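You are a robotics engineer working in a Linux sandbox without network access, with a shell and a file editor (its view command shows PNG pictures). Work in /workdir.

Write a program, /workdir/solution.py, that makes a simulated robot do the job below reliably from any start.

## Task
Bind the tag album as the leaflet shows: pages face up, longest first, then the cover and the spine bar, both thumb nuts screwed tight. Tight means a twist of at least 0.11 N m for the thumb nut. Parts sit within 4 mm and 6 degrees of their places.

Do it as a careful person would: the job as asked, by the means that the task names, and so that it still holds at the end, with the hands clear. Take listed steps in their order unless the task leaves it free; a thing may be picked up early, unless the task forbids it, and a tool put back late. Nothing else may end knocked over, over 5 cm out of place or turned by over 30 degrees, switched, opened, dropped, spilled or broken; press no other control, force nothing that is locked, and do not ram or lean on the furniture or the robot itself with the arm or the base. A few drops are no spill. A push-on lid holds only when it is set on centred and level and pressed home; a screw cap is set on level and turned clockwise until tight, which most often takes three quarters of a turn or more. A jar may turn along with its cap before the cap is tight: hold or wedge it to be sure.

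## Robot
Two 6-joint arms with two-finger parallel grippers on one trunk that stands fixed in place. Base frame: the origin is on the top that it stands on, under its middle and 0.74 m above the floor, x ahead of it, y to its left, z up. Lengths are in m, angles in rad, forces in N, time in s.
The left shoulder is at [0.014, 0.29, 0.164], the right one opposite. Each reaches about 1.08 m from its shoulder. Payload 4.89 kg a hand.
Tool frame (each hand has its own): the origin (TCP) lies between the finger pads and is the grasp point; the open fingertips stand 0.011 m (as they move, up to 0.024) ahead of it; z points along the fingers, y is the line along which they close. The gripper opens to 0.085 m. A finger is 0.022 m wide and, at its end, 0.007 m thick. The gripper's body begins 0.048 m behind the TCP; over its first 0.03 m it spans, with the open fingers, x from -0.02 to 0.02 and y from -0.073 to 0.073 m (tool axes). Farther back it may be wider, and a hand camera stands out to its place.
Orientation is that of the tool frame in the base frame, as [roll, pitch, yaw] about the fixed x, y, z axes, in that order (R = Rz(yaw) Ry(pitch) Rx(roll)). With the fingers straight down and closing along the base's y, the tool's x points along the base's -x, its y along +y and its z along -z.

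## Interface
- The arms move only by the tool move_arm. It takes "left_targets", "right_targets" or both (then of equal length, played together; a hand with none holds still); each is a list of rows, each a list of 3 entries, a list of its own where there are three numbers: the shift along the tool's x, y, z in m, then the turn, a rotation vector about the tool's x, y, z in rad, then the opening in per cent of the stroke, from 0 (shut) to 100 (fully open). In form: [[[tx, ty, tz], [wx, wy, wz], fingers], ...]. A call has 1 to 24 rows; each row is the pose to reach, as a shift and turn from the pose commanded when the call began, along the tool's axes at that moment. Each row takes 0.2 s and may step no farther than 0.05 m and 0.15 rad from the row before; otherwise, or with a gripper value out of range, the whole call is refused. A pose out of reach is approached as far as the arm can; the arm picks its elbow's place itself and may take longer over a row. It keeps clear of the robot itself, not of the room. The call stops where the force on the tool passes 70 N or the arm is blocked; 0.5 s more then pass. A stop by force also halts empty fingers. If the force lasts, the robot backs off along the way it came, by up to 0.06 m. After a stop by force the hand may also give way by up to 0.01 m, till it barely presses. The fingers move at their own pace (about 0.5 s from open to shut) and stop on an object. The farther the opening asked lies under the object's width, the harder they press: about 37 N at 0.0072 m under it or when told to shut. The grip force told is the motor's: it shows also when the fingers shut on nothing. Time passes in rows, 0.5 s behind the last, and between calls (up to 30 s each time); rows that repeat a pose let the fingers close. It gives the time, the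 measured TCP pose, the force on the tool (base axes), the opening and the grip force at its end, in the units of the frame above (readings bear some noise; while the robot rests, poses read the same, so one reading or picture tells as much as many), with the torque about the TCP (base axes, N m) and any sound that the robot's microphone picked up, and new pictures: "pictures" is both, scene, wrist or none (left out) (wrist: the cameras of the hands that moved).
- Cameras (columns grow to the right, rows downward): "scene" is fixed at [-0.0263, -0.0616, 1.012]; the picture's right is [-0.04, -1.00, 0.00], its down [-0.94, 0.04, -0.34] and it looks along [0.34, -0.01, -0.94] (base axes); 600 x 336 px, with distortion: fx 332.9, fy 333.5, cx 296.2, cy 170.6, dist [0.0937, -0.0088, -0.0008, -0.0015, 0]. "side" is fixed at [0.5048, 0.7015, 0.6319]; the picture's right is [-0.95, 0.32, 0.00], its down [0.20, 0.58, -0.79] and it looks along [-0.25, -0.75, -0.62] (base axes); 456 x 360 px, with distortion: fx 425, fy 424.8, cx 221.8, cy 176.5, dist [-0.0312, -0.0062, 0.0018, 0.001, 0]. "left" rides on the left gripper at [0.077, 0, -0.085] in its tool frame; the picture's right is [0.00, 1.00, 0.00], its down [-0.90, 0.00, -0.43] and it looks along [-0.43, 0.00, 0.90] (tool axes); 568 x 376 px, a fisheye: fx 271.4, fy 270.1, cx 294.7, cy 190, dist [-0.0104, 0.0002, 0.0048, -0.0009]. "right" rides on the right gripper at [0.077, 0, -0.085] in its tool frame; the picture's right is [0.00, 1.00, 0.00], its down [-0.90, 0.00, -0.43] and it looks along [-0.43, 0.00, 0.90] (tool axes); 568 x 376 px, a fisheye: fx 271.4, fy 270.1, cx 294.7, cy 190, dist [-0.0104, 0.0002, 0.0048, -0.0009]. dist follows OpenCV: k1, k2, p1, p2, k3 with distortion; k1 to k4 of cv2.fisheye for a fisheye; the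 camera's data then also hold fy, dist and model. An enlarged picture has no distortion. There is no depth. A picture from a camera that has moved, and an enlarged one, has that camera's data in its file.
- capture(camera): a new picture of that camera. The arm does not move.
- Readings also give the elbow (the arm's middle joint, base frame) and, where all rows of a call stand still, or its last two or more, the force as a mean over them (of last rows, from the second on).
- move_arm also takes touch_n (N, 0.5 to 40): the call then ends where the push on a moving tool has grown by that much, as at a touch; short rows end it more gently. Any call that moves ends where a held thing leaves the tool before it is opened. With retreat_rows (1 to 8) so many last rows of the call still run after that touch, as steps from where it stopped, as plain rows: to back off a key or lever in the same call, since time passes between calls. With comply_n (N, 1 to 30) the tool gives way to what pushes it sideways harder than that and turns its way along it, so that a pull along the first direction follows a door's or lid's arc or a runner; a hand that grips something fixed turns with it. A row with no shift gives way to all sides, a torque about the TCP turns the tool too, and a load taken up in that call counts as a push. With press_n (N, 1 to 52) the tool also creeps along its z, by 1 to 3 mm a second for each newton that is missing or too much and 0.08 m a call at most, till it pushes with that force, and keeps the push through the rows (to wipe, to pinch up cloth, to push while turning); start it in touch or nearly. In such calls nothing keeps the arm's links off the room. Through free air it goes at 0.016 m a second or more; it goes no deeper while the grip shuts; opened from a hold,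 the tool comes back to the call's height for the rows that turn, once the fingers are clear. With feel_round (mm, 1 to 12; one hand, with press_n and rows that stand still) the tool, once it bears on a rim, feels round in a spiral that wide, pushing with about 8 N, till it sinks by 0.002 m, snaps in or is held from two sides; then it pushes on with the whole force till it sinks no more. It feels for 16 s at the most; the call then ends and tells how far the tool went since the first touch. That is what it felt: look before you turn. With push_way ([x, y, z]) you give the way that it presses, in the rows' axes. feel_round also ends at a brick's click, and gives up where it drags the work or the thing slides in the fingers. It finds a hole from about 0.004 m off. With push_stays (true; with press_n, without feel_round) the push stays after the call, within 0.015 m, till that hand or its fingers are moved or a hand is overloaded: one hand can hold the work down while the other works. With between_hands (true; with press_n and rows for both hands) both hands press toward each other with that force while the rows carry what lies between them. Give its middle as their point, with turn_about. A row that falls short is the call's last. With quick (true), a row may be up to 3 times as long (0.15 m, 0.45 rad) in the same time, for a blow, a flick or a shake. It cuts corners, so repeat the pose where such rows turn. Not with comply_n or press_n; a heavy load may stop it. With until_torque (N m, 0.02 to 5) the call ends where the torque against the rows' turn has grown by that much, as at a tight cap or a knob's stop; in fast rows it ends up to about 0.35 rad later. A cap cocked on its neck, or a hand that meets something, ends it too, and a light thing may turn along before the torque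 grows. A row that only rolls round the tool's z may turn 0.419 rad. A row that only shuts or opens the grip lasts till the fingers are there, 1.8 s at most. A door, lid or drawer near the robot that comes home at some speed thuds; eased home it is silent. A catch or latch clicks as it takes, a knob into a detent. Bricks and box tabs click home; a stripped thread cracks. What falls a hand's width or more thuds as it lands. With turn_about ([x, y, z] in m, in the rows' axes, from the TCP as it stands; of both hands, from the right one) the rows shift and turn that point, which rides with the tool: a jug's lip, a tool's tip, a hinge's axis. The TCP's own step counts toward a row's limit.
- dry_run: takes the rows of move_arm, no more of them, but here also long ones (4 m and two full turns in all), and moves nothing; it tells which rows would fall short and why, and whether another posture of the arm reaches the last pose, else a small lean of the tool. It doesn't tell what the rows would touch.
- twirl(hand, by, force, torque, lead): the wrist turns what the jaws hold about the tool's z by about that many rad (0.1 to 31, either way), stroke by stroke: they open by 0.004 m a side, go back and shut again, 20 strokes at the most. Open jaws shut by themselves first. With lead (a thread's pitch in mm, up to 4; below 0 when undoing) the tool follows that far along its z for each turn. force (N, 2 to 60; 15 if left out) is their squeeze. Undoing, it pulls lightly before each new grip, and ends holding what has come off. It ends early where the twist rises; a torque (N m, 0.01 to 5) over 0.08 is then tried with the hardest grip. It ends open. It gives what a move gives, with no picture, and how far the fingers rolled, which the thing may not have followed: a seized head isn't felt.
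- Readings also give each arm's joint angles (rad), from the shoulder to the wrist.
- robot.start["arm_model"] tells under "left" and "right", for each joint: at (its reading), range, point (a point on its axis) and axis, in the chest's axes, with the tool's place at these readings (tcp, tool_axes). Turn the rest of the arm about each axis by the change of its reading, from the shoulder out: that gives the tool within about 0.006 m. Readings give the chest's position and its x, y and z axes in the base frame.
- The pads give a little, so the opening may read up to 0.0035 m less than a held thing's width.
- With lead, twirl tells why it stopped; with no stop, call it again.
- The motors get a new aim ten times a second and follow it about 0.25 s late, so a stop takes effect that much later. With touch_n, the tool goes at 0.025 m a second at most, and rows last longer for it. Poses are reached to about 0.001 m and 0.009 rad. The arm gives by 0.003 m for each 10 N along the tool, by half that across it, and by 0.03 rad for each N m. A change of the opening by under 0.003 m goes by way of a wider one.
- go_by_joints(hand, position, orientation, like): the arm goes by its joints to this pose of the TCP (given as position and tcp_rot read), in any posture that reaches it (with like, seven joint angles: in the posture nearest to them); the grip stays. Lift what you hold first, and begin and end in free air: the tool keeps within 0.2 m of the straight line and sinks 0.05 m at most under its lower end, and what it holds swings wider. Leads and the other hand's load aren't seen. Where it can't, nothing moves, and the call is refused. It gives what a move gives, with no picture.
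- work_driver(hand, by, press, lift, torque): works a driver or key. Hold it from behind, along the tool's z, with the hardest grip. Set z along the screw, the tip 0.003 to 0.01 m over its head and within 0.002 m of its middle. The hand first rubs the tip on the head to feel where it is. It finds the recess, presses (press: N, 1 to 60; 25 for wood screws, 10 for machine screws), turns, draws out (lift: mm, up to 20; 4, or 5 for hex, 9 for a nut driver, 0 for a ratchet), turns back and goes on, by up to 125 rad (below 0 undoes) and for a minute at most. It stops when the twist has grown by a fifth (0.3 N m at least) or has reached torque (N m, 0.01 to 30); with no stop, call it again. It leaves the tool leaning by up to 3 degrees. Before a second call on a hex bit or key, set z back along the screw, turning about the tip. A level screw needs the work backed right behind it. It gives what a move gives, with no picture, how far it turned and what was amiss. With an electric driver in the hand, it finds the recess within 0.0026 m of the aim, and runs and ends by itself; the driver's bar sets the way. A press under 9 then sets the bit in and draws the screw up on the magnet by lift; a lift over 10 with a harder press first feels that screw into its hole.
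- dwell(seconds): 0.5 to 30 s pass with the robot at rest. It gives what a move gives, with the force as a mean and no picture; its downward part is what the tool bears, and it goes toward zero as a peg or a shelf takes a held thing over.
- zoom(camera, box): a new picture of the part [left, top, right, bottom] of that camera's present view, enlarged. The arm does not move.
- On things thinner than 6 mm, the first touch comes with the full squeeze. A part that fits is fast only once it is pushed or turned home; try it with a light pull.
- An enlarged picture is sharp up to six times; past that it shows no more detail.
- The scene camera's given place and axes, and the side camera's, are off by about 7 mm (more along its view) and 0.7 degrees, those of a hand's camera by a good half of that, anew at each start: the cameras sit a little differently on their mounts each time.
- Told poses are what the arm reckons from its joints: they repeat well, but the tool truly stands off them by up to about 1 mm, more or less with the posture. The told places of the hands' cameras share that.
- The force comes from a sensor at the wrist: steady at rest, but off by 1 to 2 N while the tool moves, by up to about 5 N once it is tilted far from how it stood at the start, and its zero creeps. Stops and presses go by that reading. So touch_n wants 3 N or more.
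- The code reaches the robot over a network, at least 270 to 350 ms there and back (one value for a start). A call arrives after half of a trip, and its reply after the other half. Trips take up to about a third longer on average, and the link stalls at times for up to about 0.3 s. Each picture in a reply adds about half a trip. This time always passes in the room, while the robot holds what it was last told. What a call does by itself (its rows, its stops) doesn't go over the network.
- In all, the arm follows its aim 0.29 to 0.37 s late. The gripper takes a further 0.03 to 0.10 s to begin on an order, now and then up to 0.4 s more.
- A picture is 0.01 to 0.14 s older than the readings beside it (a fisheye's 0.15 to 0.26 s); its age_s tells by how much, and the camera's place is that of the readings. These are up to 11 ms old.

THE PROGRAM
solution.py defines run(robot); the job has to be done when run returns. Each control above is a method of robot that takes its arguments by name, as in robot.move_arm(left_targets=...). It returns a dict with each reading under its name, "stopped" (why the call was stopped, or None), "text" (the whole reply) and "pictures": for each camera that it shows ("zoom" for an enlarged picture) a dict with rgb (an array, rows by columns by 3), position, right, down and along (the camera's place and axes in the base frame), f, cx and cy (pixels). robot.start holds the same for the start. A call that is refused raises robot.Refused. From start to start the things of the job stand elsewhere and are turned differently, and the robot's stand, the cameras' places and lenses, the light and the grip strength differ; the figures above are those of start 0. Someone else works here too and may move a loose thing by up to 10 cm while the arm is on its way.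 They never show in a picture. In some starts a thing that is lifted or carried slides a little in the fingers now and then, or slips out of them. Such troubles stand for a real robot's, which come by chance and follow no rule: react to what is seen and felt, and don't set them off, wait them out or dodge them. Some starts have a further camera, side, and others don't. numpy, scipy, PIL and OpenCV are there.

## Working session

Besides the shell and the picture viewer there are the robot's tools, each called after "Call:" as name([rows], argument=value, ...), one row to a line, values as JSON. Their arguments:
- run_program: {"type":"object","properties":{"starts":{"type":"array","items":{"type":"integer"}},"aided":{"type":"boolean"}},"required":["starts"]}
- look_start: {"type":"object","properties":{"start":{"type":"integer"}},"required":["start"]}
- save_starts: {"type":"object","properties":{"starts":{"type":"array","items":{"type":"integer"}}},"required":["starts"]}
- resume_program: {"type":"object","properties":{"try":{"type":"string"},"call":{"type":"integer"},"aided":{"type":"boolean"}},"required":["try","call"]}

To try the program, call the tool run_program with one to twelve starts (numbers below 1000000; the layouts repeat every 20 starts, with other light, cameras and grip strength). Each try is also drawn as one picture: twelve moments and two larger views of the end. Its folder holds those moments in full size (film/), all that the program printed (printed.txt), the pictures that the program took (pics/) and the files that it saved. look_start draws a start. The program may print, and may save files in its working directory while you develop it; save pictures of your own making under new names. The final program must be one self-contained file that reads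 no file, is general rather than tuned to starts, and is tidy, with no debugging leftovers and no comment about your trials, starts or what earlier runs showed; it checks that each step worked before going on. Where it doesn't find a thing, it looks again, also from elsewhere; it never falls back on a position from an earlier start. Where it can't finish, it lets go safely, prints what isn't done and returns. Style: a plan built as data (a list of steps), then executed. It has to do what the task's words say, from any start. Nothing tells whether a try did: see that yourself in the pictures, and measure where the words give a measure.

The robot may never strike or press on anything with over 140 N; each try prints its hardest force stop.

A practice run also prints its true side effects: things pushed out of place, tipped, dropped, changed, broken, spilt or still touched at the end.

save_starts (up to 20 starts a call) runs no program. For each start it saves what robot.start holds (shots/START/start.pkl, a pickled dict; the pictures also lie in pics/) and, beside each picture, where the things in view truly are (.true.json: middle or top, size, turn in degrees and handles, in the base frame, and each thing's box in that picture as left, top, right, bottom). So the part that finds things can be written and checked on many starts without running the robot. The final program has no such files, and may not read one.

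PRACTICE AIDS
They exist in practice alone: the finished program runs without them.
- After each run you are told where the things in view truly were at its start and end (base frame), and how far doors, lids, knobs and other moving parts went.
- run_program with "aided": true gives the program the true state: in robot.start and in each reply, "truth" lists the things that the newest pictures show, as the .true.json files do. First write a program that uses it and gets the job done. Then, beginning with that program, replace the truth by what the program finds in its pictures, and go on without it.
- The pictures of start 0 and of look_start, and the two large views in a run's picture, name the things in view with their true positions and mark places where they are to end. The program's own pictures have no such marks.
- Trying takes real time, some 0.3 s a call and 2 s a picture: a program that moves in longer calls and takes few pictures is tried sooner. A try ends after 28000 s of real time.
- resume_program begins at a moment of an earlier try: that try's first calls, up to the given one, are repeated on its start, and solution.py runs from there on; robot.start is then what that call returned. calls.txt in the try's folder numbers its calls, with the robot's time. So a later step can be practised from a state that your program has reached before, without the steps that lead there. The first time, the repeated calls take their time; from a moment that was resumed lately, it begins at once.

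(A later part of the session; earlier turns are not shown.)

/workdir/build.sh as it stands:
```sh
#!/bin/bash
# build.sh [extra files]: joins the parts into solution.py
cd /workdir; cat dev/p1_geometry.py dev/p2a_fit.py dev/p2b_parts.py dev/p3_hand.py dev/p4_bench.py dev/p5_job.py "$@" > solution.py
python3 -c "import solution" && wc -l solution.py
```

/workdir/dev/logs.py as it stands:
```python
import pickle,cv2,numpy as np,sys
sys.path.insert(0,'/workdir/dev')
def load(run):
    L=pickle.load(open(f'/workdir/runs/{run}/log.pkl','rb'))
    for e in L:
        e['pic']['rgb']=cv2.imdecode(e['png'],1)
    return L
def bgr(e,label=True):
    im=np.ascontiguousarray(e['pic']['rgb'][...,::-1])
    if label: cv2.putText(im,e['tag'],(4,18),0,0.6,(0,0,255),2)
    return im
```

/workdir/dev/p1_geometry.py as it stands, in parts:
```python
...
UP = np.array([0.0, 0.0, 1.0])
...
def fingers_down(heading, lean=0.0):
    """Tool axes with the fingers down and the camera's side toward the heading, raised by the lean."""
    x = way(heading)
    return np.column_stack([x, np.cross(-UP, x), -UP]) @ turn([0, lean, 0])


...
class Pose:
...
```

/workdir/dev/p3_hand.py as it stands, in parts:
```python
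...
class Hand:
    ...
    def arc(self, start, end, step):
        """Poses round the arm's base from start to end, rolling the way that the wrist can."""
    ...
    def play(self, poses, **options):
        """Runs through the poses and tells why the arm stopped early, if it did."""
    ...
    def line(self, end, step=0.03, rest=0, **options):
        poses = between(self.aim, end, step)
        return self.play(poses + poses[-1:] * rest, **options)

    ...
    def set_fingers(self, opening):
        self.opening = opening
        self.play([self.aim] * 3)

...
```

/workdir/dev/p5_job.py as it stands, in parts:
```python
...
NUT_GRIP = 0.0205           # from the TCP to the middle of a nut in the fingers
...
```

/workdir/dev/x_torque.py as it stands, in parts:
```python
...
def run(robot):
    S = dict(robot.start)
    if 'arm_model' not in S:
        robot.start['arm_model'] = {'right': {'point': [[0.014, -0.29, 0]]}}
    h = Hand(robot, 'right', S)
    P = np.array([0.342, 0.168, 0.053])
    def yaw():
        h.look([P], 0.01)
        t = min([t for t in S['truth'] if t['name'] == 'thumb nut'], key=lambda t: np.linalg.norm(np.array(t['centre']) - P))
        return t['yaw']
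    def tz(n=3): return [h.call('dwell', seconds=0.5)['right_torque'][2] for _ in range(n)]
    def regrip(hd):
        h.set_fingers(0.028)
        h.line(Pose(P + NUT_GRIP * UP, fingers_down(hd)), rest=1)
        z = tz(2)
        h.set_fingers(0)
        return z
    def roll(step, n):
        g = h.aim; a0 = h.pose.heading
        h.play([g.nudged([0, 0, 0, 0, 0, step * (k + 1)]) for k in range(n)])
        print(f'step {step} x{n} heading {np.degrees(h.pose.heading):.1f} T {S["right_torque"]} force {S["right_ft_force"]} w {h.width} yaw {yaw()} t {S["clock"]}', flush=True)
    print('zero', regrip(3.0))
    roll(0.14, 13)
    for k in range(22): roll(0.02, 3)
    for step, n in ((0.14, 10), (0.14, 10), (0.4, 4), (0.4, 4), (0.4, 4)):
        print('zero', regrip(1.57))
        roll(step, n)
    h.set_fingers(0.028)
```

```bash
cd /workdir && python3 - <<'EOF'
s=open('dev/x_torque.py').read()
i=s.index("    print('zero', regrip(3.0))")
s=s[:i]+'''    print('zero', regrip(4.4))
    roll(0.14, 14)
    for k in range(18): roll(0.02, 3)
    for step, n in ((0.14, 10), (0.4, 4), (0.4, 4), (0.4, 4), (0.14, 10)):
        print('zero', regrip(3.1))
        roll(step, n)
    h.set_fingers(0.028)
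'''
s=s.replace("h.line(Pose(P + NUT_GRIP * UP, fingers_down(hd)), rest=1)","h.play(h.arc(h.aim, Pose(P + NUT_GRIP * UP, fingers_down(hd)), 0.03))")
open('dev/x_torque.py','w').write(s)
EOF
./build.sh dev/x_torque.py; python3 -c "
import pickle;S=pickle.load(open('shots/1/start.pkl','rb'));import pprint;pprint.pprint(S['arm_model']['right'],width=200)"
```

```text
1437 solution.py
{'at': [-0.01449, -0.1583, 0.0, 1.93697, 1.78006, 1.5694, -0.01693],
 'axis': [[0.0, 0.0, 1.0], [0.0145, 0.9999, 0.0], [0.0, 0.0, 0.0], [0.0145, 0.9999, 0.0], [-0.0145, -0.9999, 0.0], [-0.9999, 0.0145, -0.0013], [0.0014, 0.0014, -1.0]],
 'point': [[0.06, -0.42, 0.0], [0.062, -0.282, 0.0], [0.062, -0.282, 0.0], [-0.0069, -0.412, 0.4197], [0.3767, -0.4176, 0.3388], [0.3785, -0.2906, 0.3388], [0.4786, -0.2919, 0.2389]],
 'range': [[-2.96706, 2.96706], [-1.65806, 1.95477], [0.0, 0.0], [0.03491, 2.86234], [-1.15192, 4.76475], [-2.96706, 2.96706], [-3.05433, 3.05433]],
 'slides': [False, False, False, False, False, False, False],
 'tcp': [0.4788, -0.2917, 0.0969],
 'tool_axes': [[-1.0, -0.0024, -0.0014], [-0.0024, 1.0, 0.0014], [0.0014, 0.0014, -1.0]]}
```

Call:
resume_program(try="012_start1", call=345, aided=true)

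```text
start 1: the program ran to its end; ended at 718 s after 80 calls; force stops 0; side effects: none; picture: runs/015_start1/film.png
truly, at the start (base frame, m): album page middle [0.255, -0.12, 0.019], turned -90.0 degrees; album page middle [0.355, 0.31, 0.019], turned -90.0 degrees; album page middle [0.455, -0.12, 0.019], turned -90.0 degrees; album page middle [0.255, 0.31, 0.019], turned -90.0 degrees; album page middle [0.355, -0.12, 0.019], turned -90.0 degrees; album page middle [0.455, 0.31, 0.019], turned -90.0 degrees; album cover middle [0.44, 0.095, 0.019], turned -90.0 degrees; spine bar middle [0.245, 0.145, 0.019], turned 0.0 degrees; thumb nut middle [0.134, -0.035, 0.007], turned 129.0 degrees; thumb nut middle [0.161, -0.108, 0.007], turned -83.0 degrees; tag album leaflet middle [0.62, 0.095, 0.133], turned -90.0 degrees; green paper pad middle [0.635, -0.25, 0.008], turned -90.0 degrees; orange paper pad middle [0.635, -0.42, 0.013], turned -89.0 degrees; white paper pad middle [0.635, 0.44, 0.015], turned -91.0 degrees; tag album board middle [0.355, 0.095, 0.009], turned -90.0 degrees; album back middle [0.325, 0.095, 0.031], turned -90.0 degrees
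truly, at the end (base frame, m): album page middle [0.324, 0.1, 0.016], turned -90.0 degrees; album page middle [0.324, 0.105, 0.02], turned -90.0 degrees; album page middle [0.324, 0.109, 0.024], turned -90.0 degrees; album page middle [0.324, 0.115, 0.028], turned -90.0 degrees; album page middle [0.324, 0.12, 0.032], turned -90.0 degrees; album page middle [0.325, 0.125, 0.036], turned -90.0 degrees; album cover middle [0.324, 0.13, 0.04], turned -90.0 degrees; spine bar middle [0.324, 0.168, 0.044], turned -90.0 degrees; thumb nut middle [0.342, 0.167, 0.053], turned 38.0 degrees; thumb nut middle [0.161, -0.108, 0.007], turned -83.0 degrees; album back middle [0.324, 0.094, 0.031], turned -90.0 degrees; tag album board middle [0.355, 0.095, 0.009], turned -90.0 degrees; tag album leaflet middle [0.62, 0.095, 0.133], turned -90.0 degrees; white paper pad middle [0.635, 0.44, 0.015], turned -91.0 degrees
zero [0.03, 0.03]
step 0.14 x14 heading 139.9 T [0.16, -0.09, 0.06] force [1.7, 1.0, -0.2] w 0.0176 yaw 119.0 t 617.1
step 0.02 x3 heading 136.6 T [0.08, -0.06, 0.05] force [0.3, -0.3, 0.0] w 0.0176 yaw 116.0 t 619.6
step 0.02 x3 heading 133.2 T [0.08, -0.03, 0.06] force [0.2, -0.4, 0.3] w 0.0176 yaw 112.0 t 621.7
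step 0.02 x3 heading 129.9 T [0.02, -0.06, 0.06] force [0.4, -0.2, 0.2] w 0.0176 yaw 109.0 t 623.8
step 0.02 x3 heading 126.4 T [0.05, -0.05, 0.06] force [0.1, -0.3, -0.1] w 0.0176 yaw 106.0 t 625.9
step 0.02 x3 heading 122.9 T [0.0, -0.06, 0.06] force [0.5, -0.2, 0.0] w 0.0176 yaw 102.0 t 627.9
step 0.02 x3 heading 119.4 T [-0.02, -0.13, 0.08] force [1.2, -0.2, -0.1] w 0.0176 yaw 99.0 t 629.9
step 0.02 x3 heading 116.1 T [0.0, -0.03, 0.07] force [0.2, -0.1, -0.2] w 0.0176 yaw 95.0 t 632.0
step 0.02 x3 heading 112.5 T [0.0, -0.12, 0.09] force [2.5, -1.0, 0.0] w 0.0176 yaw 92.0 t 634.0
step 0.02 x3 heading 109.2 T [0.02, -0.01, 0.09] force [0.6, -0.1, -0.2] w 0.0176 yaw 88.0 t 636.0
step 0.02 x3 heading 105.7 T [0.08, -0.02, 0.12] force [0.4, -0.5, 0.2] w 0.0176 yaw 85.0 t 638.1
step 0.02 x3 heading 102.2 T [0.08, -0.1, 0.11] force [0.1, -0.3, -0.2] w 0.0176 yaw 81.0 t 640.1
step 0.02 x3 heading 98.9 T [0.0, -0.06, 0.12] force [0.3, 0.0, -0.4] w 0.0176 yaw 78.0 t 642.1
step 0.02 x3 heading 95.5 T [0.1, -0.2, 0.1] force [1.7, -1.2, -0.3] w 0.0176 yaw 75.0 t 644.2
step 0.02 x3 heading 91.9 T [0.05, -0.02, 0.12] force [0.3, -0.4, -0.2] w 0.0176 yaw 71.0 t 646.2
step 0.02 x3 heading 88.7 T [0.02, -0.07, 0.13] force [0.4, 0.0, -0.1] w 0.0176 yaw 68.0 t 648.2
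step 0.02 x3 heading 85.3 T [0.05, -0.05, 0.16] force [0.1, -0.4, -0.3] w 0.0176 yaw 65.0 t 650.3
step 0.02 x3 heading 81.8 T [0.08, -0.03, 0.15] force [0.7, -0.4, -0.2] w 0.0176 yaw 62.0 t 652.3
step 0.02 x3 heading 78.4 T [0.03, -0.05, 0.21] force [0.9, -0.7, -0.1] w 0.0176 yaw 60.0 t 654.4
zero [0.02, 0.03]
step 0.14 x10 heading 97.6 T [0.05, -0.08, 0.18] force [0.5, -0.6, 0.0] w 0.018 yaw 47.0 t 667.7
zero [0.04, 0.04]
step 0.4 x4 heading 86.1 T [0.07, -0.07, 0.18] force [0.6, -0.4, 0.3] w 0.018 yaw 41.0 t 679.4
zero [0.04, 0.04]
step 0.4 x4 heading 86.3 T [0.02, -0.08, 0.18] force [1.8, 0.6, -0.1] w 0.018 yaw 39.0 t 691.2
zero [0.03, 0.03]
step 0.4 x4 heading 86.2 T [0.04, -0.03, 0.18] force [1.2, -1.0, -0.3] w 0.018 yaw 38.0 t 703.1
zero [0.03, 0.03]
step 0.14 x10 heading 97.8 T [0.08, -0.08, 0.23] force [0.5, 0.3, -0.5] w 0.018 yaw 38.0 t 716.0
```

```bash
cd /workdir; cat runs/015_start1/printed.txt
```

```text
zero [0.03, 0.03]
step 0.14 x14 heading 139.9 T [0.16, -0.09, 0.06] force [1.7, 1.0, -0.2] w 0.0176 yaw 119.0 t 617.1
step 0.02 x3 heading 136.6 T [0.08, -0.06, 0.05] force [0.3, -0.3, 0.0] w 0.0176 yaw 116.0 t 619.6
step 0.02 x3 heading 133.2 T [0.08, -0.03, 0.06] force [0.2, -0.4, 0.3] w 0.0176 yaw 112.0 t 621.7
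step 0.02 x3 heading 129.9 T [0.02, -0.06, 0.06] force [0.4, -0.2, 0.2] w 0.0176 yaw 109.0 t 623.8
step 0.02 x3 heading 126.4 T [0.05, -0.05, 0.06] force [0.1, -0.3, -0.1] w 0.0176 yaw 106.0 t 625.9
step 0.02 x3 heading 122.9 T [0.0, -0.06, 0.06] force [0.5, -0.2, 0.0] w 0.0176 yaw 102.0 t 627.9
step 0.02 x3 heading 119.4 T [-0.02, -0.13, 0.08] force [1.2, -0.2, -0.1] w 0.0176 yaw 99.0 t 629.9
step 0.02 x3 heading 116.1 T [0.0, -0.03, 0.07] force [0.2, -0.1, -0.2] w 0.0176 yaw 95.0 t 632.0
step 0.02 x3 heading 112.5 T [0.0, -0.12, 0.09] force [2.5, -1.0, 0.0] w 0.0176 yaw 92.0 t 634.0
step 0.02 x3 heading 109.2 T [0.02, -0.01, 0.09] force [0.6, -0.1, -0.2] w 0.0176 yaw 88.0 t 636.0
step 0.02 x3 heading 105.7 T [0.08, -0.02, 0.12] force [0.4, -0.5, 0.2] w 0.0176 yaw 85.0 t 638.1
step 0.02 x3 heading 102.2 T [0.08, -0.1, 0.11] force [0.1, -0.3, -0.2] w 0.0176 yaw 81.0 t 640.1
step 0.02 x3 heading 98.9 T [0.0, -0.06, 0.12] force [0.3, 0.0, -0.4] w 0.0176 yaw 78.0 t 642.1
step 0.02 x3 heading 95.5 T [0.1, -0.2, 0.1] force [1.7, -1.2, -0.3] w 0.0176 yaw 75.0 t 644.2
step 0.02 x3 heading 91.9 T [0.05, -0.02, 0.12] force [0.3, -0.4, -0.2] w 0.0176 yaw 71.0 t 646.2
step 0.02 x3 heading 88.7 T [0.02, -0.07, 0.13] force [0.4, 0.0, -0.1] w 0.0176 yaw 68.0 t 648.2
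step 0.02 x3 heading 85.3 T [0.05, -0.05, 0.16] force [0.1, -0.4, -0.3] w 0.0176 yaw 65.0 t 650.3
step 0.02 x3 heading 81.8 T [0.08, -0.03, 0.15] force [0.7, -0.4, -0.2] w 0.0176 yaw 62.0 t 652.3
step 0.02 x3 heading 78.4 T [0.03, -0.05, 0.21] force [0.9, -0.7, -0.1] w 0.0176 yaw 60.0 t 654.4
zero [0.02, 0.03]
step 0.14 x10 heading 97.6 T [0.05, -0.08, 0.18] force [0.5, -0.6, 0.0] w 0.018 yaw 47.0 t 667.7
zero [0.04, 0.04]
step 0.4 x4 heading 86.1 T [0.07, -0.07, 0.18] force [0.6, -0.4, 0.3] w 0.018 yaw 41.0 t 679.4
zero [0.04, 0.04]
step 0.4 x4 heading 86.3 T [0.02, -0.08, 0.18] force [1.8, 0.6, -0.1] w 0.018 yaw 39.0 t 691.2
zero [0.03, 0.03]
step 0.4 x4 heading 86.2 T [0.04, -0.03, 0.18] force [1.2, -1.0, -0.3] w 0.018 yaw 38.0 t 703.1
zero [0.03, 0.03]
step 0.14 x10 heading 97.8 T [0.08, -0.08, 0.23] force [0.5, 0.3, -0.5] w 0.018 yaw 38.0 t 716.0
```

```bash
cd /workdir && python3 - <<'EOF'
import pickle, numpy as np, cv2, glob, json
for s in range(20):
    S=pickle.load(open(f'shots/{s}/start.pkl','rb'))
    P=S['pictures']
    print(s, 'chest', S['chest position'], 'R', S['arm_model']['right']['point'][0], 'L', S['arm_model']['left']['point'][0], 'scene', np.round(P['scene']['position'],3), np.round(P['scene']['along'],2), 'side', np.round(P['side']['position'],3) if 'side' in P else None)
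ims=[]
for s in (1,0,9,16):
    S=pickle.load(open(f'shots/{s}/start.pkl','rb'))
    row=[cv2.resize(S['pictures'][k]['rgb'][...,::-1],(640,400)) if k in S['pictures'] else np.zeros((400,640,3),np.uint8) for k in ('scene','side')]
    ims.append(np.hstack(row))
cv2.imwrite('/tmp/m.png',np.vstack(ims))
EOF
ls runs/012_start1/film; cat dev/lab.py
```

```text
0 chest [0.0001, 0.0001, 0.164] R [0.06, -0.42, 0.0] L [0.06, 0.42, 0.0] scene [-0.026 -0.062  1.012] [ 0.34 -0.01 -0.94] side [0.505 0.702 0.632]
1 chest [-0.0001, -0.0, 0.1641] R [0.06, -0.42, 0.0] L [0.06, 0.42, 0.0] scene [0.317 0.204 0.996] [-0.05 -0.12 -0.99] side [ 0.002 -0.336  0.849]
2 chest [-0.0, 0.0001, 0.1641] R [0.06, -0.42, 0.0] L [0.06, 0.42, 0.0] scene [ 0.351 -0.143  1.009] [-0.05  0.15 -0.99] side [0.024 0.651 0.59 ]
3 chest [0.0, 0.0001, 0.164] R [0.06, -0.42, 0.0] L [0.06, 0.42, 0.0] scene [-0.035 -0.111  1.037] [ 0.35  0.06 -0.93] side [-0.195  0.99   0.845]
4 chest [-0.0, 0.0001, 0.164] R [0.06, -0.42, 0.0] L [0.06, 0.42, 0.0] scene [ 0.005 -0.05   1.025] [ 0.32  0.05 -0.95] side [0.33  0.713 0.788]
5 chest [0.0001, 0.0001, 0.1639] R [0.06, -0.42, 0.0] L [0.06, 0.42, 0.0] scene [-0.09  -0.148  1.3  ] [ 0.32  0.17 -0.93] side [0.349 0.658 0.755]
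6 chest [0.0, 0.0, 0.1639] R [0.06, -0.42, 0.0] L [0.06, 0.42, 0.0] scene [0.114 0.023 1.006] [ 0.19 -0.   -0.98] side [0.116 0.762 0.666]
7 chest [-0.0001, -0.0, 0.164] R [0.06, -0.42, 0.0] L [0.06, 0.42, 0.0] scene [0.018 0.015 1.062] [ 0.31 -0.02 -0.95] side [0.116 0.806 0.655]
8 chest [-0.0001, 0.0001, 0.1641] R [0.06, -0.42, 0.0] L [0.06, 0.42, 0.0] scene [-0.01  -0.094  1.028] [ 0.32  0.06 -0.95] side [0.065 0.787 0.664]
9 chest [-0.0001, -0.0, 0.1641] R [0.06, -0.42, 0.0] L [0.06, 0.42, 0.0] scene [-0.027 -0.077  0.96 ] [ 0.35  0.04 -0.94] side [0.281 0.713 0.628]
10 chest [0.0, -0.0001, 0.1639] R [0.06, -0.42, 0.0] L [0.06, 0.42, 0.0] scene [-0.093  0.008  0.837] [ 0.45  0.05 -0.89] side [0.15  0.966 1.004]
11 chest [0.0, 0.0001, 0.1641] R [0.06, -0.42, 0.0] L [0.06, 0.42, 0.0] scene [0.425 0.069 1.03 ] [-0.1   0.03 -0.99] side [0.098 0.748 0.627]
12 chest [0.0, 0.0001, 0.1639] R [0.06, -0.42, 0.0] L [0.06, 0.42, 0.0] scene [ 0.074 -0.059  0.989] [ 0.27  0.05 -0.96] side [0.063 0.705 0.65 ]
13 chest [-0.0001, -0.0, 0.1641] R [0.06, -0.42, 0.0] L [0.06, 0.42, 0.0] scene [ 0.34  -0.13   1.106] [ 0.02  0.12 -0.99] side [-0.07   0.759  0.628]
14 chest [0.0001, 0.0001, 0.164] R [0.06, -0.42, 0.0] L [0.06, 0.42, 0.0] scene [0.081 0.081 1.057] [ 0.28 -0.03 -0.96] side [0.034 0.724 0.728]
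15 chest [0.0, -0.0003, 0.1641] R [0.06, -0.42, 0.0] L [0.06, 0.42, 0.0] scene [ 0.429 -0.084  1.112] [-0.14  0.15 -0.98] side [0.029 0.773 0.692]
16 chest [-0.0, 0.0002, 0.164] R [0.06, -0.42, 0.0] L [0.06, 0.42, 0.0] scene [ 0.109 -0.069  0.996] [ 0.25  0.05 -0.97] side [0.292 1.014 1.435]
17 chest [0.0, 0.0, 0.1639] R [0.06, -0.42, 0.0] L [0.06, 0.42, 0.0] scene [ 0.078 -0.06   1.093] [ 0.28 -0.04 -0.96] side [0.34  0.702 0.692]
18 chest [-0.0003, -0.0, 0.1638] R [0.06, -0.42, 0.0] L [0.06, 0.42, 0.0] scene [1.600e-01 1.000e-03 1.071e+00] [ 0.13  0.01 -0.99] side [0.063 0.855 0.53 ]
19 chest [-0.0, -0.0, 0.164] R [0.06, -0.42, 0.0] L [0.06, 0.42, 0.0] scene [0.298 0.007 1.034] [-0.01  0.08 -1.  ] side [-0.026  0.674  0.696]
00_0s.png
01_47s.png
02_84s.png
03_134s.png
04_211s.png
05_292s.png
06_453s.png
07_715s.png
08_893s.png
09_1107s.png
10_1293s.png
11_1561s.png
import sys,glob; sys.path.insert(0,'/workdir/dev')
from logs import *; from mont import mont
for f in sorted(glob.glob('/workdir/dev/p[12]*.py')): exec(compile(open(f).read(),f,'exec'))
np.set_printoptions(precision=4,suppress=True,linewidth=170)
def view(e,err=None):
    return View(e['pic'],err or ORIGIN,Pose(*e['tool']),e['width'])
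def draw(v,edges,pose,im=None,col=(0,255,0),k=2):
    if im is None: im=cv2.resize(np.ascontiguousarray(v.rgb[...,::-1]),None,fx=k,fy=k,interpolation=cv2.INTER_CUBIC)
    r=match_edges(edges,pose,v,0.3*MM)
    if r is None: return im
    for p,w in zip(v.project(pose.at(r[0])),r[3]):
        cv2.circle(im,tuple(int(x) for x in np.round(((p+0.5)*k-0.5)*16)),20,col if w>0.4 else (0,0,255),-1,cv2.LINE_AA,4)
    return im
def things(e,name,size=None): return [t for t in e['truth'] if t['name']==name and (size is None or t['size'][0]==size)]
def show(P): return f"{(P.p*1000).round(2)} hd {np.degrees(P.heading):.2f} n {np.degrees(P.R[:2,2]).round(2)}"
```

View /tmp/m.png

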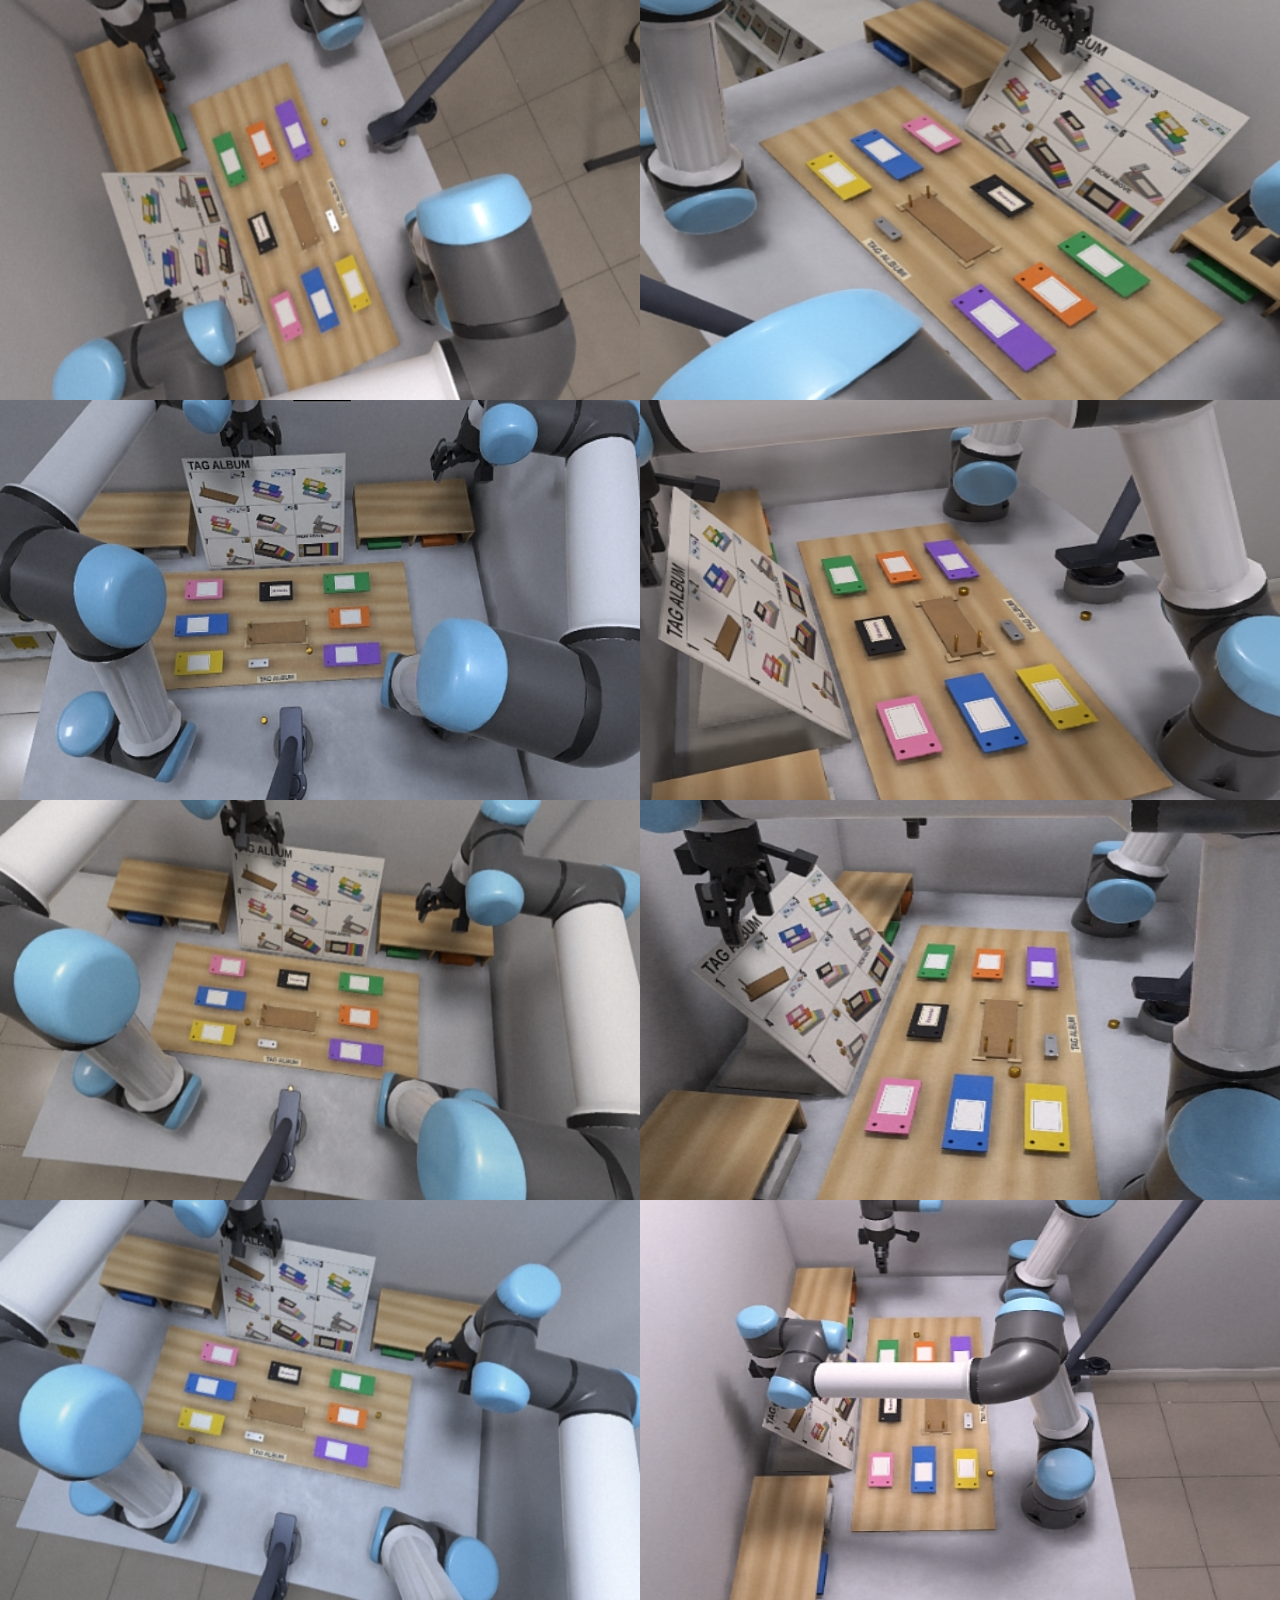

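```bash
cd /workdir && ls shots/1/pics runs/012_start1/pics | head -20; python3 - <<'EOF'
import cv2, numpy as np, pickle
a=cv2.imread('runs/012_start1/film/06_453s.png'); b=cv2.imread('runs/012_start1/film/00_0s.png'); print(a.shape)
S=pickle.load(open('shots/1/start.pkl','rb'))
for k in ('scene','side'): print({q:v for q,v in S['pictures'][k].items() if q!='rgb'})
l=S['pictures']['left']['rgb'][...,::-1]; r=S['pictures']['right']['rgb'][...,::-1]
f=lambda i: cv2.resize(i,(800,500),interpolation=cv2.INTER_CUBIC)
cv2.imwrite('/tmp/m.png',np.vstack([np.hstack([f(a),f(b)]),np.hstack([f(l),f(r)])]))
EOF
```

```text
runs/012_start1/pics:
000_left.json
000_left.png
000_right.json
000_right.png
000_scene.json
000_scene.png
000_side.json
000_side.png
010_right.json
010_right.png
011_zoom.json
011_zoom.png
014_zoom.json
014_zoom.png
016_zoom.json
016_zoom.png
018_zoom.json
018_zoom.png
021_zoom.json
(400, 640, 3)
{'position': array([0.3167, 0.2044, 0.9965]), 'right': array([-0.9169,  0.399 ,  0.    ]), 'down': array([ 0.3957,  0.9091, -0.1301]), 'along': array([-0.0519, -0.1193, -0.9915]), 'f': 319.2, 'cx': 296.2, 'cy': 170.6, 'fy': 319.8, 'dist': array([ 0.0937, -0.0088, -0.0008, -0.0015,  0.    ]), 'model': 'radial', 'age_s': 0.034}
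{'position': array([ 0.0021, -0.3359,  0.8493]), 'right': array([ 0.7866, -0.6175,  0.    ]), 'down': array([-0.4965, -0.6324, -0.5946]), 'along': array([ 0.3672,  0.4677, -0.804 ]), 'f': 437.4, 'cx': 221.8, 'cy': 176.5, 'fy': 437.2, 'dist': array([-0.0312, -0.0062,  0.0018,  0.001 ,  0.    ]), 'model': 'radial', 'age_s': 0.046}
```

View /tmp/m.png

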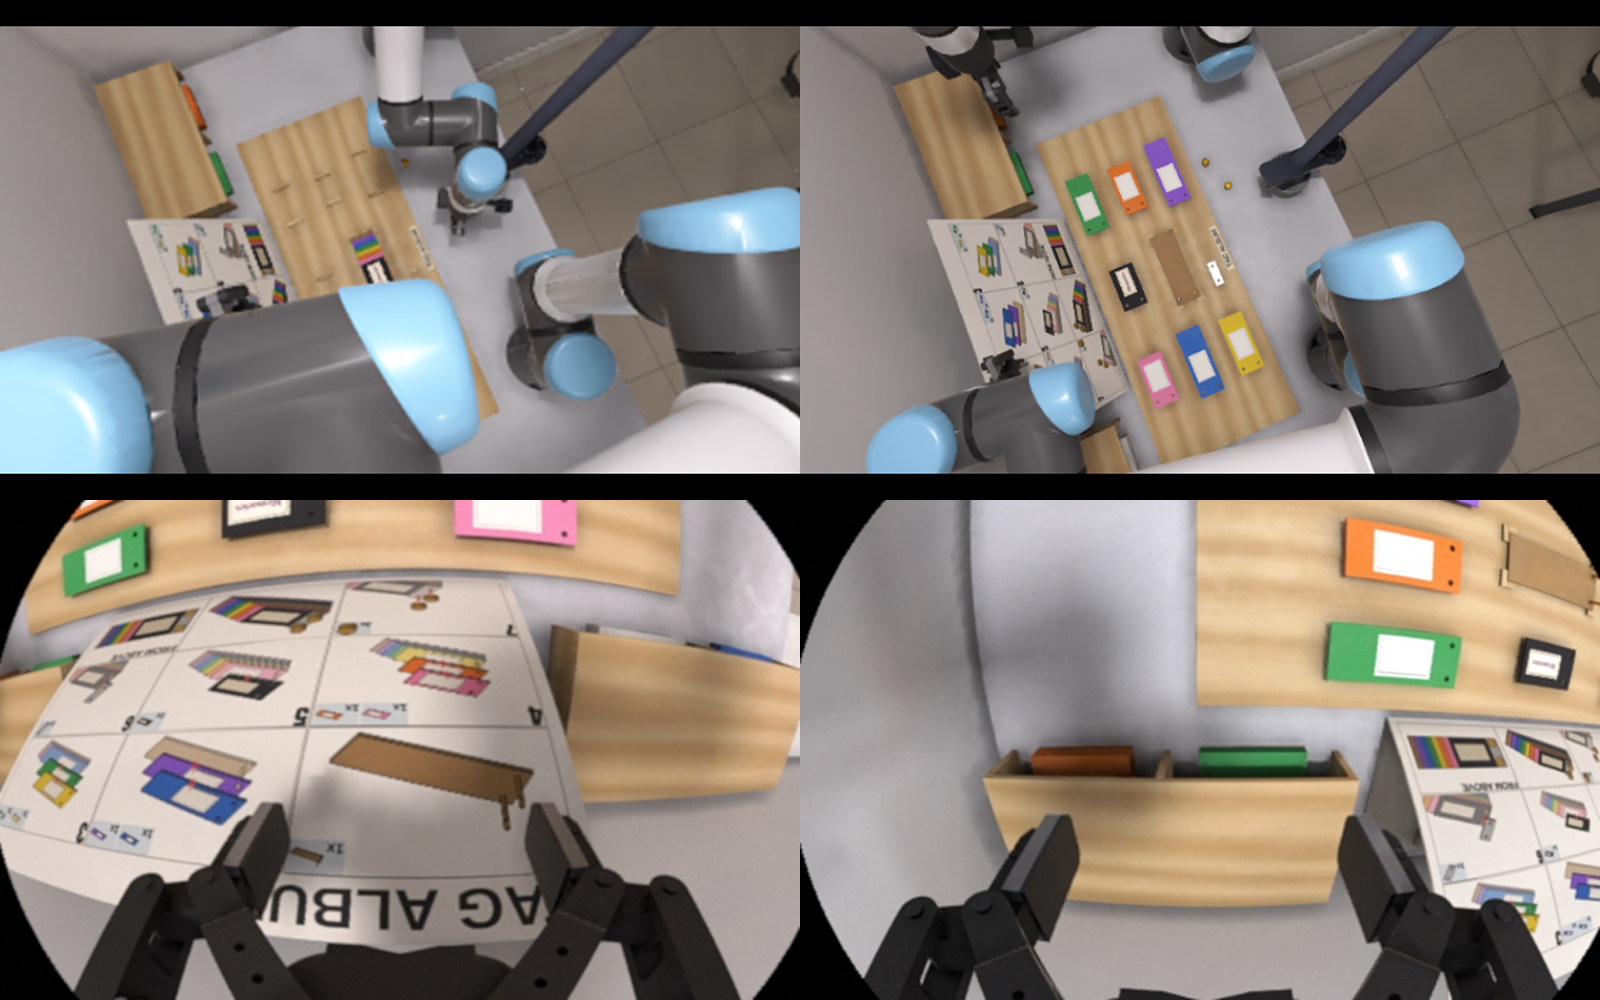

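```bash
cd /workdir && cat > /tmp/w.py <<'EOF'
import cv2, numpy as np, pickle
def proj(P,pts):
    R=np.array([P['right'],P['down'],P['along']]); l=(np.array(pts,float)-P['position'])@R.T
    K=np.array([[P['f'],0,P['cx']],[0,P['fy'],P['cy']],[0,0,1]])
    if P['model']=='fisheye': return cv2.fisheye.projectPoints(l[None],np.zeros(3),np.zeros(3),K,np.array(P['dist']))[0][0]
    return cv2.projectPoints(l,np.zeros(3),np.zeros(3),K,np.array(P['dist']))[0][:,0]
ims=[]
for s,k in ((1,'right'),(0,'right'),(0,'scene'),(0,'side'),(1,'scene'),(16,'side')):
    P=pickle.load(open(f'shots/{s}/start.pkl','rb'))['pictures'][k]
    z=900/P['rgb'].shape[1]
    im=cv2.resize(np.ascontiguousarray(P['rgb'][...,::-1]),None,fx=z,fy=z,interpolation=cv2.INTER_CUBIC)
    def line(pts,c):
        cv2.polylines(im,[np.round((proj(P,pts)+.5)*z-.5).astype(np.int32)],False,c,1)
    for y,c in ((-0.52,(0,0,255)),(-0.56,(0,255,0)),(-0.60,(255,0,0))): line([[x,y,0] for x in np.linspace(0.3,0.7,20)],c)
    for h in (0,0.06): line([[0.06,-.03,h],[0.06,.03,h],[-.1,.03,h],[-.1,-.03,h],[0.06,-.03,h]],(0,255,255))
    line([[0,0,0.05],[-0.25,0,0.6]],(255,0,255))
    ims.append(cv2.copyMakeBorder(im,0,720-im.shape[0],0,0,0)[:640])
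cv2.imwrite('/tmp/m.png',np.vstack([np.hstack(ims[i:i+2]) for i in (0,2,4)]))
def elbow(p):
    b=np.array([0.06,-0.42]); o=np.array(p[:2])-b; r=np.linalg.norm(o); pl=np.arctan2(o[1],o[0])-np.arcsin(.133/r)
    a=np.sqrt(r*r-.133**2)-.1; h=p[2]+.242-.164; d=np.hypot(a,h)
    e=np.arctan2(h,a)+np.arccos((.425**2+d*d-.392**2)/(2*.425*d))
    return np.r_[b+.425*np.cos(e)*np.array([np.cos(pl),np.sin(pl)]),.164+.425*np.sin(e)].round(3), round(np.degrees(pl))
for p in ([0.1661,-0.0922,0.0948],[0.1525,-0.0843,0.0938],[0.1688,-0.0821,0.0929],[0.1757,-0.0812,0.1013],[0.163,-0.0847,0.0894],[.133,-.035,.095],[.255,-.12,.095],[.205,-.17,.095],[.205,-.22,.095],[.305,-.22,.095],[.32,-.2,.2],[.36,-.2,.3],[.45,-.2,.55],[.5054,-.4134,.3175],[.4,-.3,.22]): print(p,elbow(p))
EOF
python3 /tmp/w.py; cat truth.txt | head -30
```

```text
[0.1661, -0.0922, 0.0948] (array([ 0.001, -0.488,  0.579]), 49)
[0.1525, -0.0843, 0.0938] (array([ 0.008, -0.487,  0.581]), 52)
[0.1688, -0.0821, 0.0929] (array([ 0.012, -0.478,  0.582]), 50)
[0.1757, -0.0812, 0.1013] (array([ 0.009, -0.48 ,  0.582]), 49)
[0.163, -0.0847, 0.0894] (array([ 0.011, -0.479,  0.582]), 51)
[0.133, -0.035, 0.095] (array([ 0.043, -0.448,  0.588]), 59)
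[0.255, -0.12, 0.095] (array([ 0.   , -0.462,  0.583]), 35)
[0.205, -0.17, 0.095] (array([-0.084, -0.511,  0.553]), 32)
[0.205, -0.22, 0.095] (array([-0.165, -0.509,  0.513]), 21)
[0.305, -0.22, 0.095] (array([-0.065, -0.452,  0.569]), 14)
[0.32, -0.2, 0.2] (array([-0.094, -0.468,  0.557]), 17)
[0.36, -0.2, 0.3] (array([-0.079, -0.458,  0.564]), 15)
[0.45, -0.2, 0.55] (array([ 0.052, -0.422,  0.589]), 12)
[0.5054, -0.4134, 0.3175] (array([-0.003, -0.401,  0.584]), -17)
[0.4, -0.3, 0.22] (array([-0.083, -0.414,  0.564]), -2)
===== 0 ['scene', 'right', 'left', 'side'] [0.6433, 0.0719, 0.256] [0.5054, -0.4134, 0.3175] [3.141, 0.0, -3.141] [-3.14, 0.0, -3.14] [0.0001, 0.0001, 0.164] [-0.0263 -0.0616  1.012 ] (336, 600, 3) (376, 568, 3)
   album back [0.275, 0.045, 0.031] [0.17, 0.056, 0.046] -90.0 0 [0.008, 0.054] 
   album cover [0.39, 0.045, 0.019] [0.1, 0.056, 0.004] -90.0 0 [0.017, 0.021] 
   album page [0.205, -0.17, 0.019] [0.16, 0.056, 0.004] -90.0 0 [0.017, 0.021] 
   album page [0.305, 0.26, 0.019] [0.15, 0.056, 0.004] -90.0 0 [0.017, 0.021] 
   album page [0.405, -0.17, 0.019] [0.14, 0.056, 0.004] -90.0 0 [0.017, 0.021] 
   album page [0.205, 0.26, 0.019] [0.13, 0.056, 0.004] -90.0 0 [0.017, 0.021] 
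   album page [0.305, -0.17, 0.019] [0.12, 0.056, 0.004] -90.0 0 [0.017, 0.021] 
   album page [0.405, 0.26, 0.019] [0.11, 0.056, 0.004] -90.0 0 [0.017, 0.021] 
   green paper pad [0.585, -0.3, 0.008] [0.105, 0.148, 0.016] -89.0 0 [0.0, 0.016] 
   orange paper pad [0.585, -0.47, 0.013] [0.105, 0.148, 0.025] -89.0 0 [0.0, 0.025] 
   spine bar [0.195, 0.095, 0.019] [0.02, 0.056, 0.004] 0.0 0 [0.017, 0.021] 
   tag album board [0.305, 0.045, 0.009] [0.8, 0.32, 0.017] -90.0 0 [0.0, 0.017] 
   tag album leaflet [0.57, 0.045, 0.133] [0.42, 0.193, 0.265] -90.0 0 [0.0, 0.265] 
   thumb nut [0.057, 0.08, 0.007] [0.018, 0.018, 0.014] 95.0 0 [0.0, 0.014] 
   thumb nut [0.221, -0.05, 0.015] [0.018, 0.018, 0.014] 7.0 0 [0.008, 0.022] 
   white paper pad [0.585, 0.39, 0.015] [0.105, 0.148, 0.03] -91.0 0 [0.0, 0.03] 
===== 1 ['scene', 'right', 'left', 'side'] [0.6186, 0.2182, 0.2621] [0.4789, -0.2917, 0.2609] [3.141, 0.002, -3.141] [3.14, 0.002, -3.14] [-0.0001, -0.0, 0.1641] [0.3167 0.2044 0.9965] (336, 600, 3) (376, 568, 3)
   album back [0.325, 0.095, 0.031] [0.17, 0.056, 0.046] -90.0 0 [0.008, 0.054] 
   album cover [0.44, 0.095, 0.019] [0.1, 0.056, 0.004] -90.0 0 [0.017, 0.021] 
   album page [0.255, -0.12, 0.019] [0.16, 0.056, 0.004] -90.0 0 [0.017, 0.021] 
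   album page [0.355, 0.31, 0.019] [0.15, 0.056, 0.004] -90.0 0 [0.017, 0.021] 
   album page [0.455, -0.12, 0.019] [0.14, 0.056, 0.004] -90.0 0 [0.017, 0.021] 
   album page [0.255, 0.31, 0.019] [0.13, 0.056, 0.004] -90.0 0 [0.017, 0.021] 
   album page [0.355, -0.12, 0.019] [0.12, 0.056, 0.004] -90.0 0 [0.017, 0.021] 
   album page [0.455, 0.31, 0.019] [0.11, 0.056, 0.004] -90.0 0 [0.017, 0.021] 
   green paper pad [0.635, -0.25, 0.008] [0.105, 0.148, 0.016] -90.0 0 [0.0, 0.016] 
   orange paper pad [0.635, -0.42, 0.013] [0.105, 0.148, 0.025] -89.0 0 [0.0, 0.025] 
   spine bar [0.245, 0.145, 0.019] [0.02, 0.056, 0.004] 0.0 0 [0.017, 0.021] 
   tag album board [0.355, 0.095, 0.009] [0.8, 0.32, 0.017] -90.0 0 [0.0, 0.017] 
```

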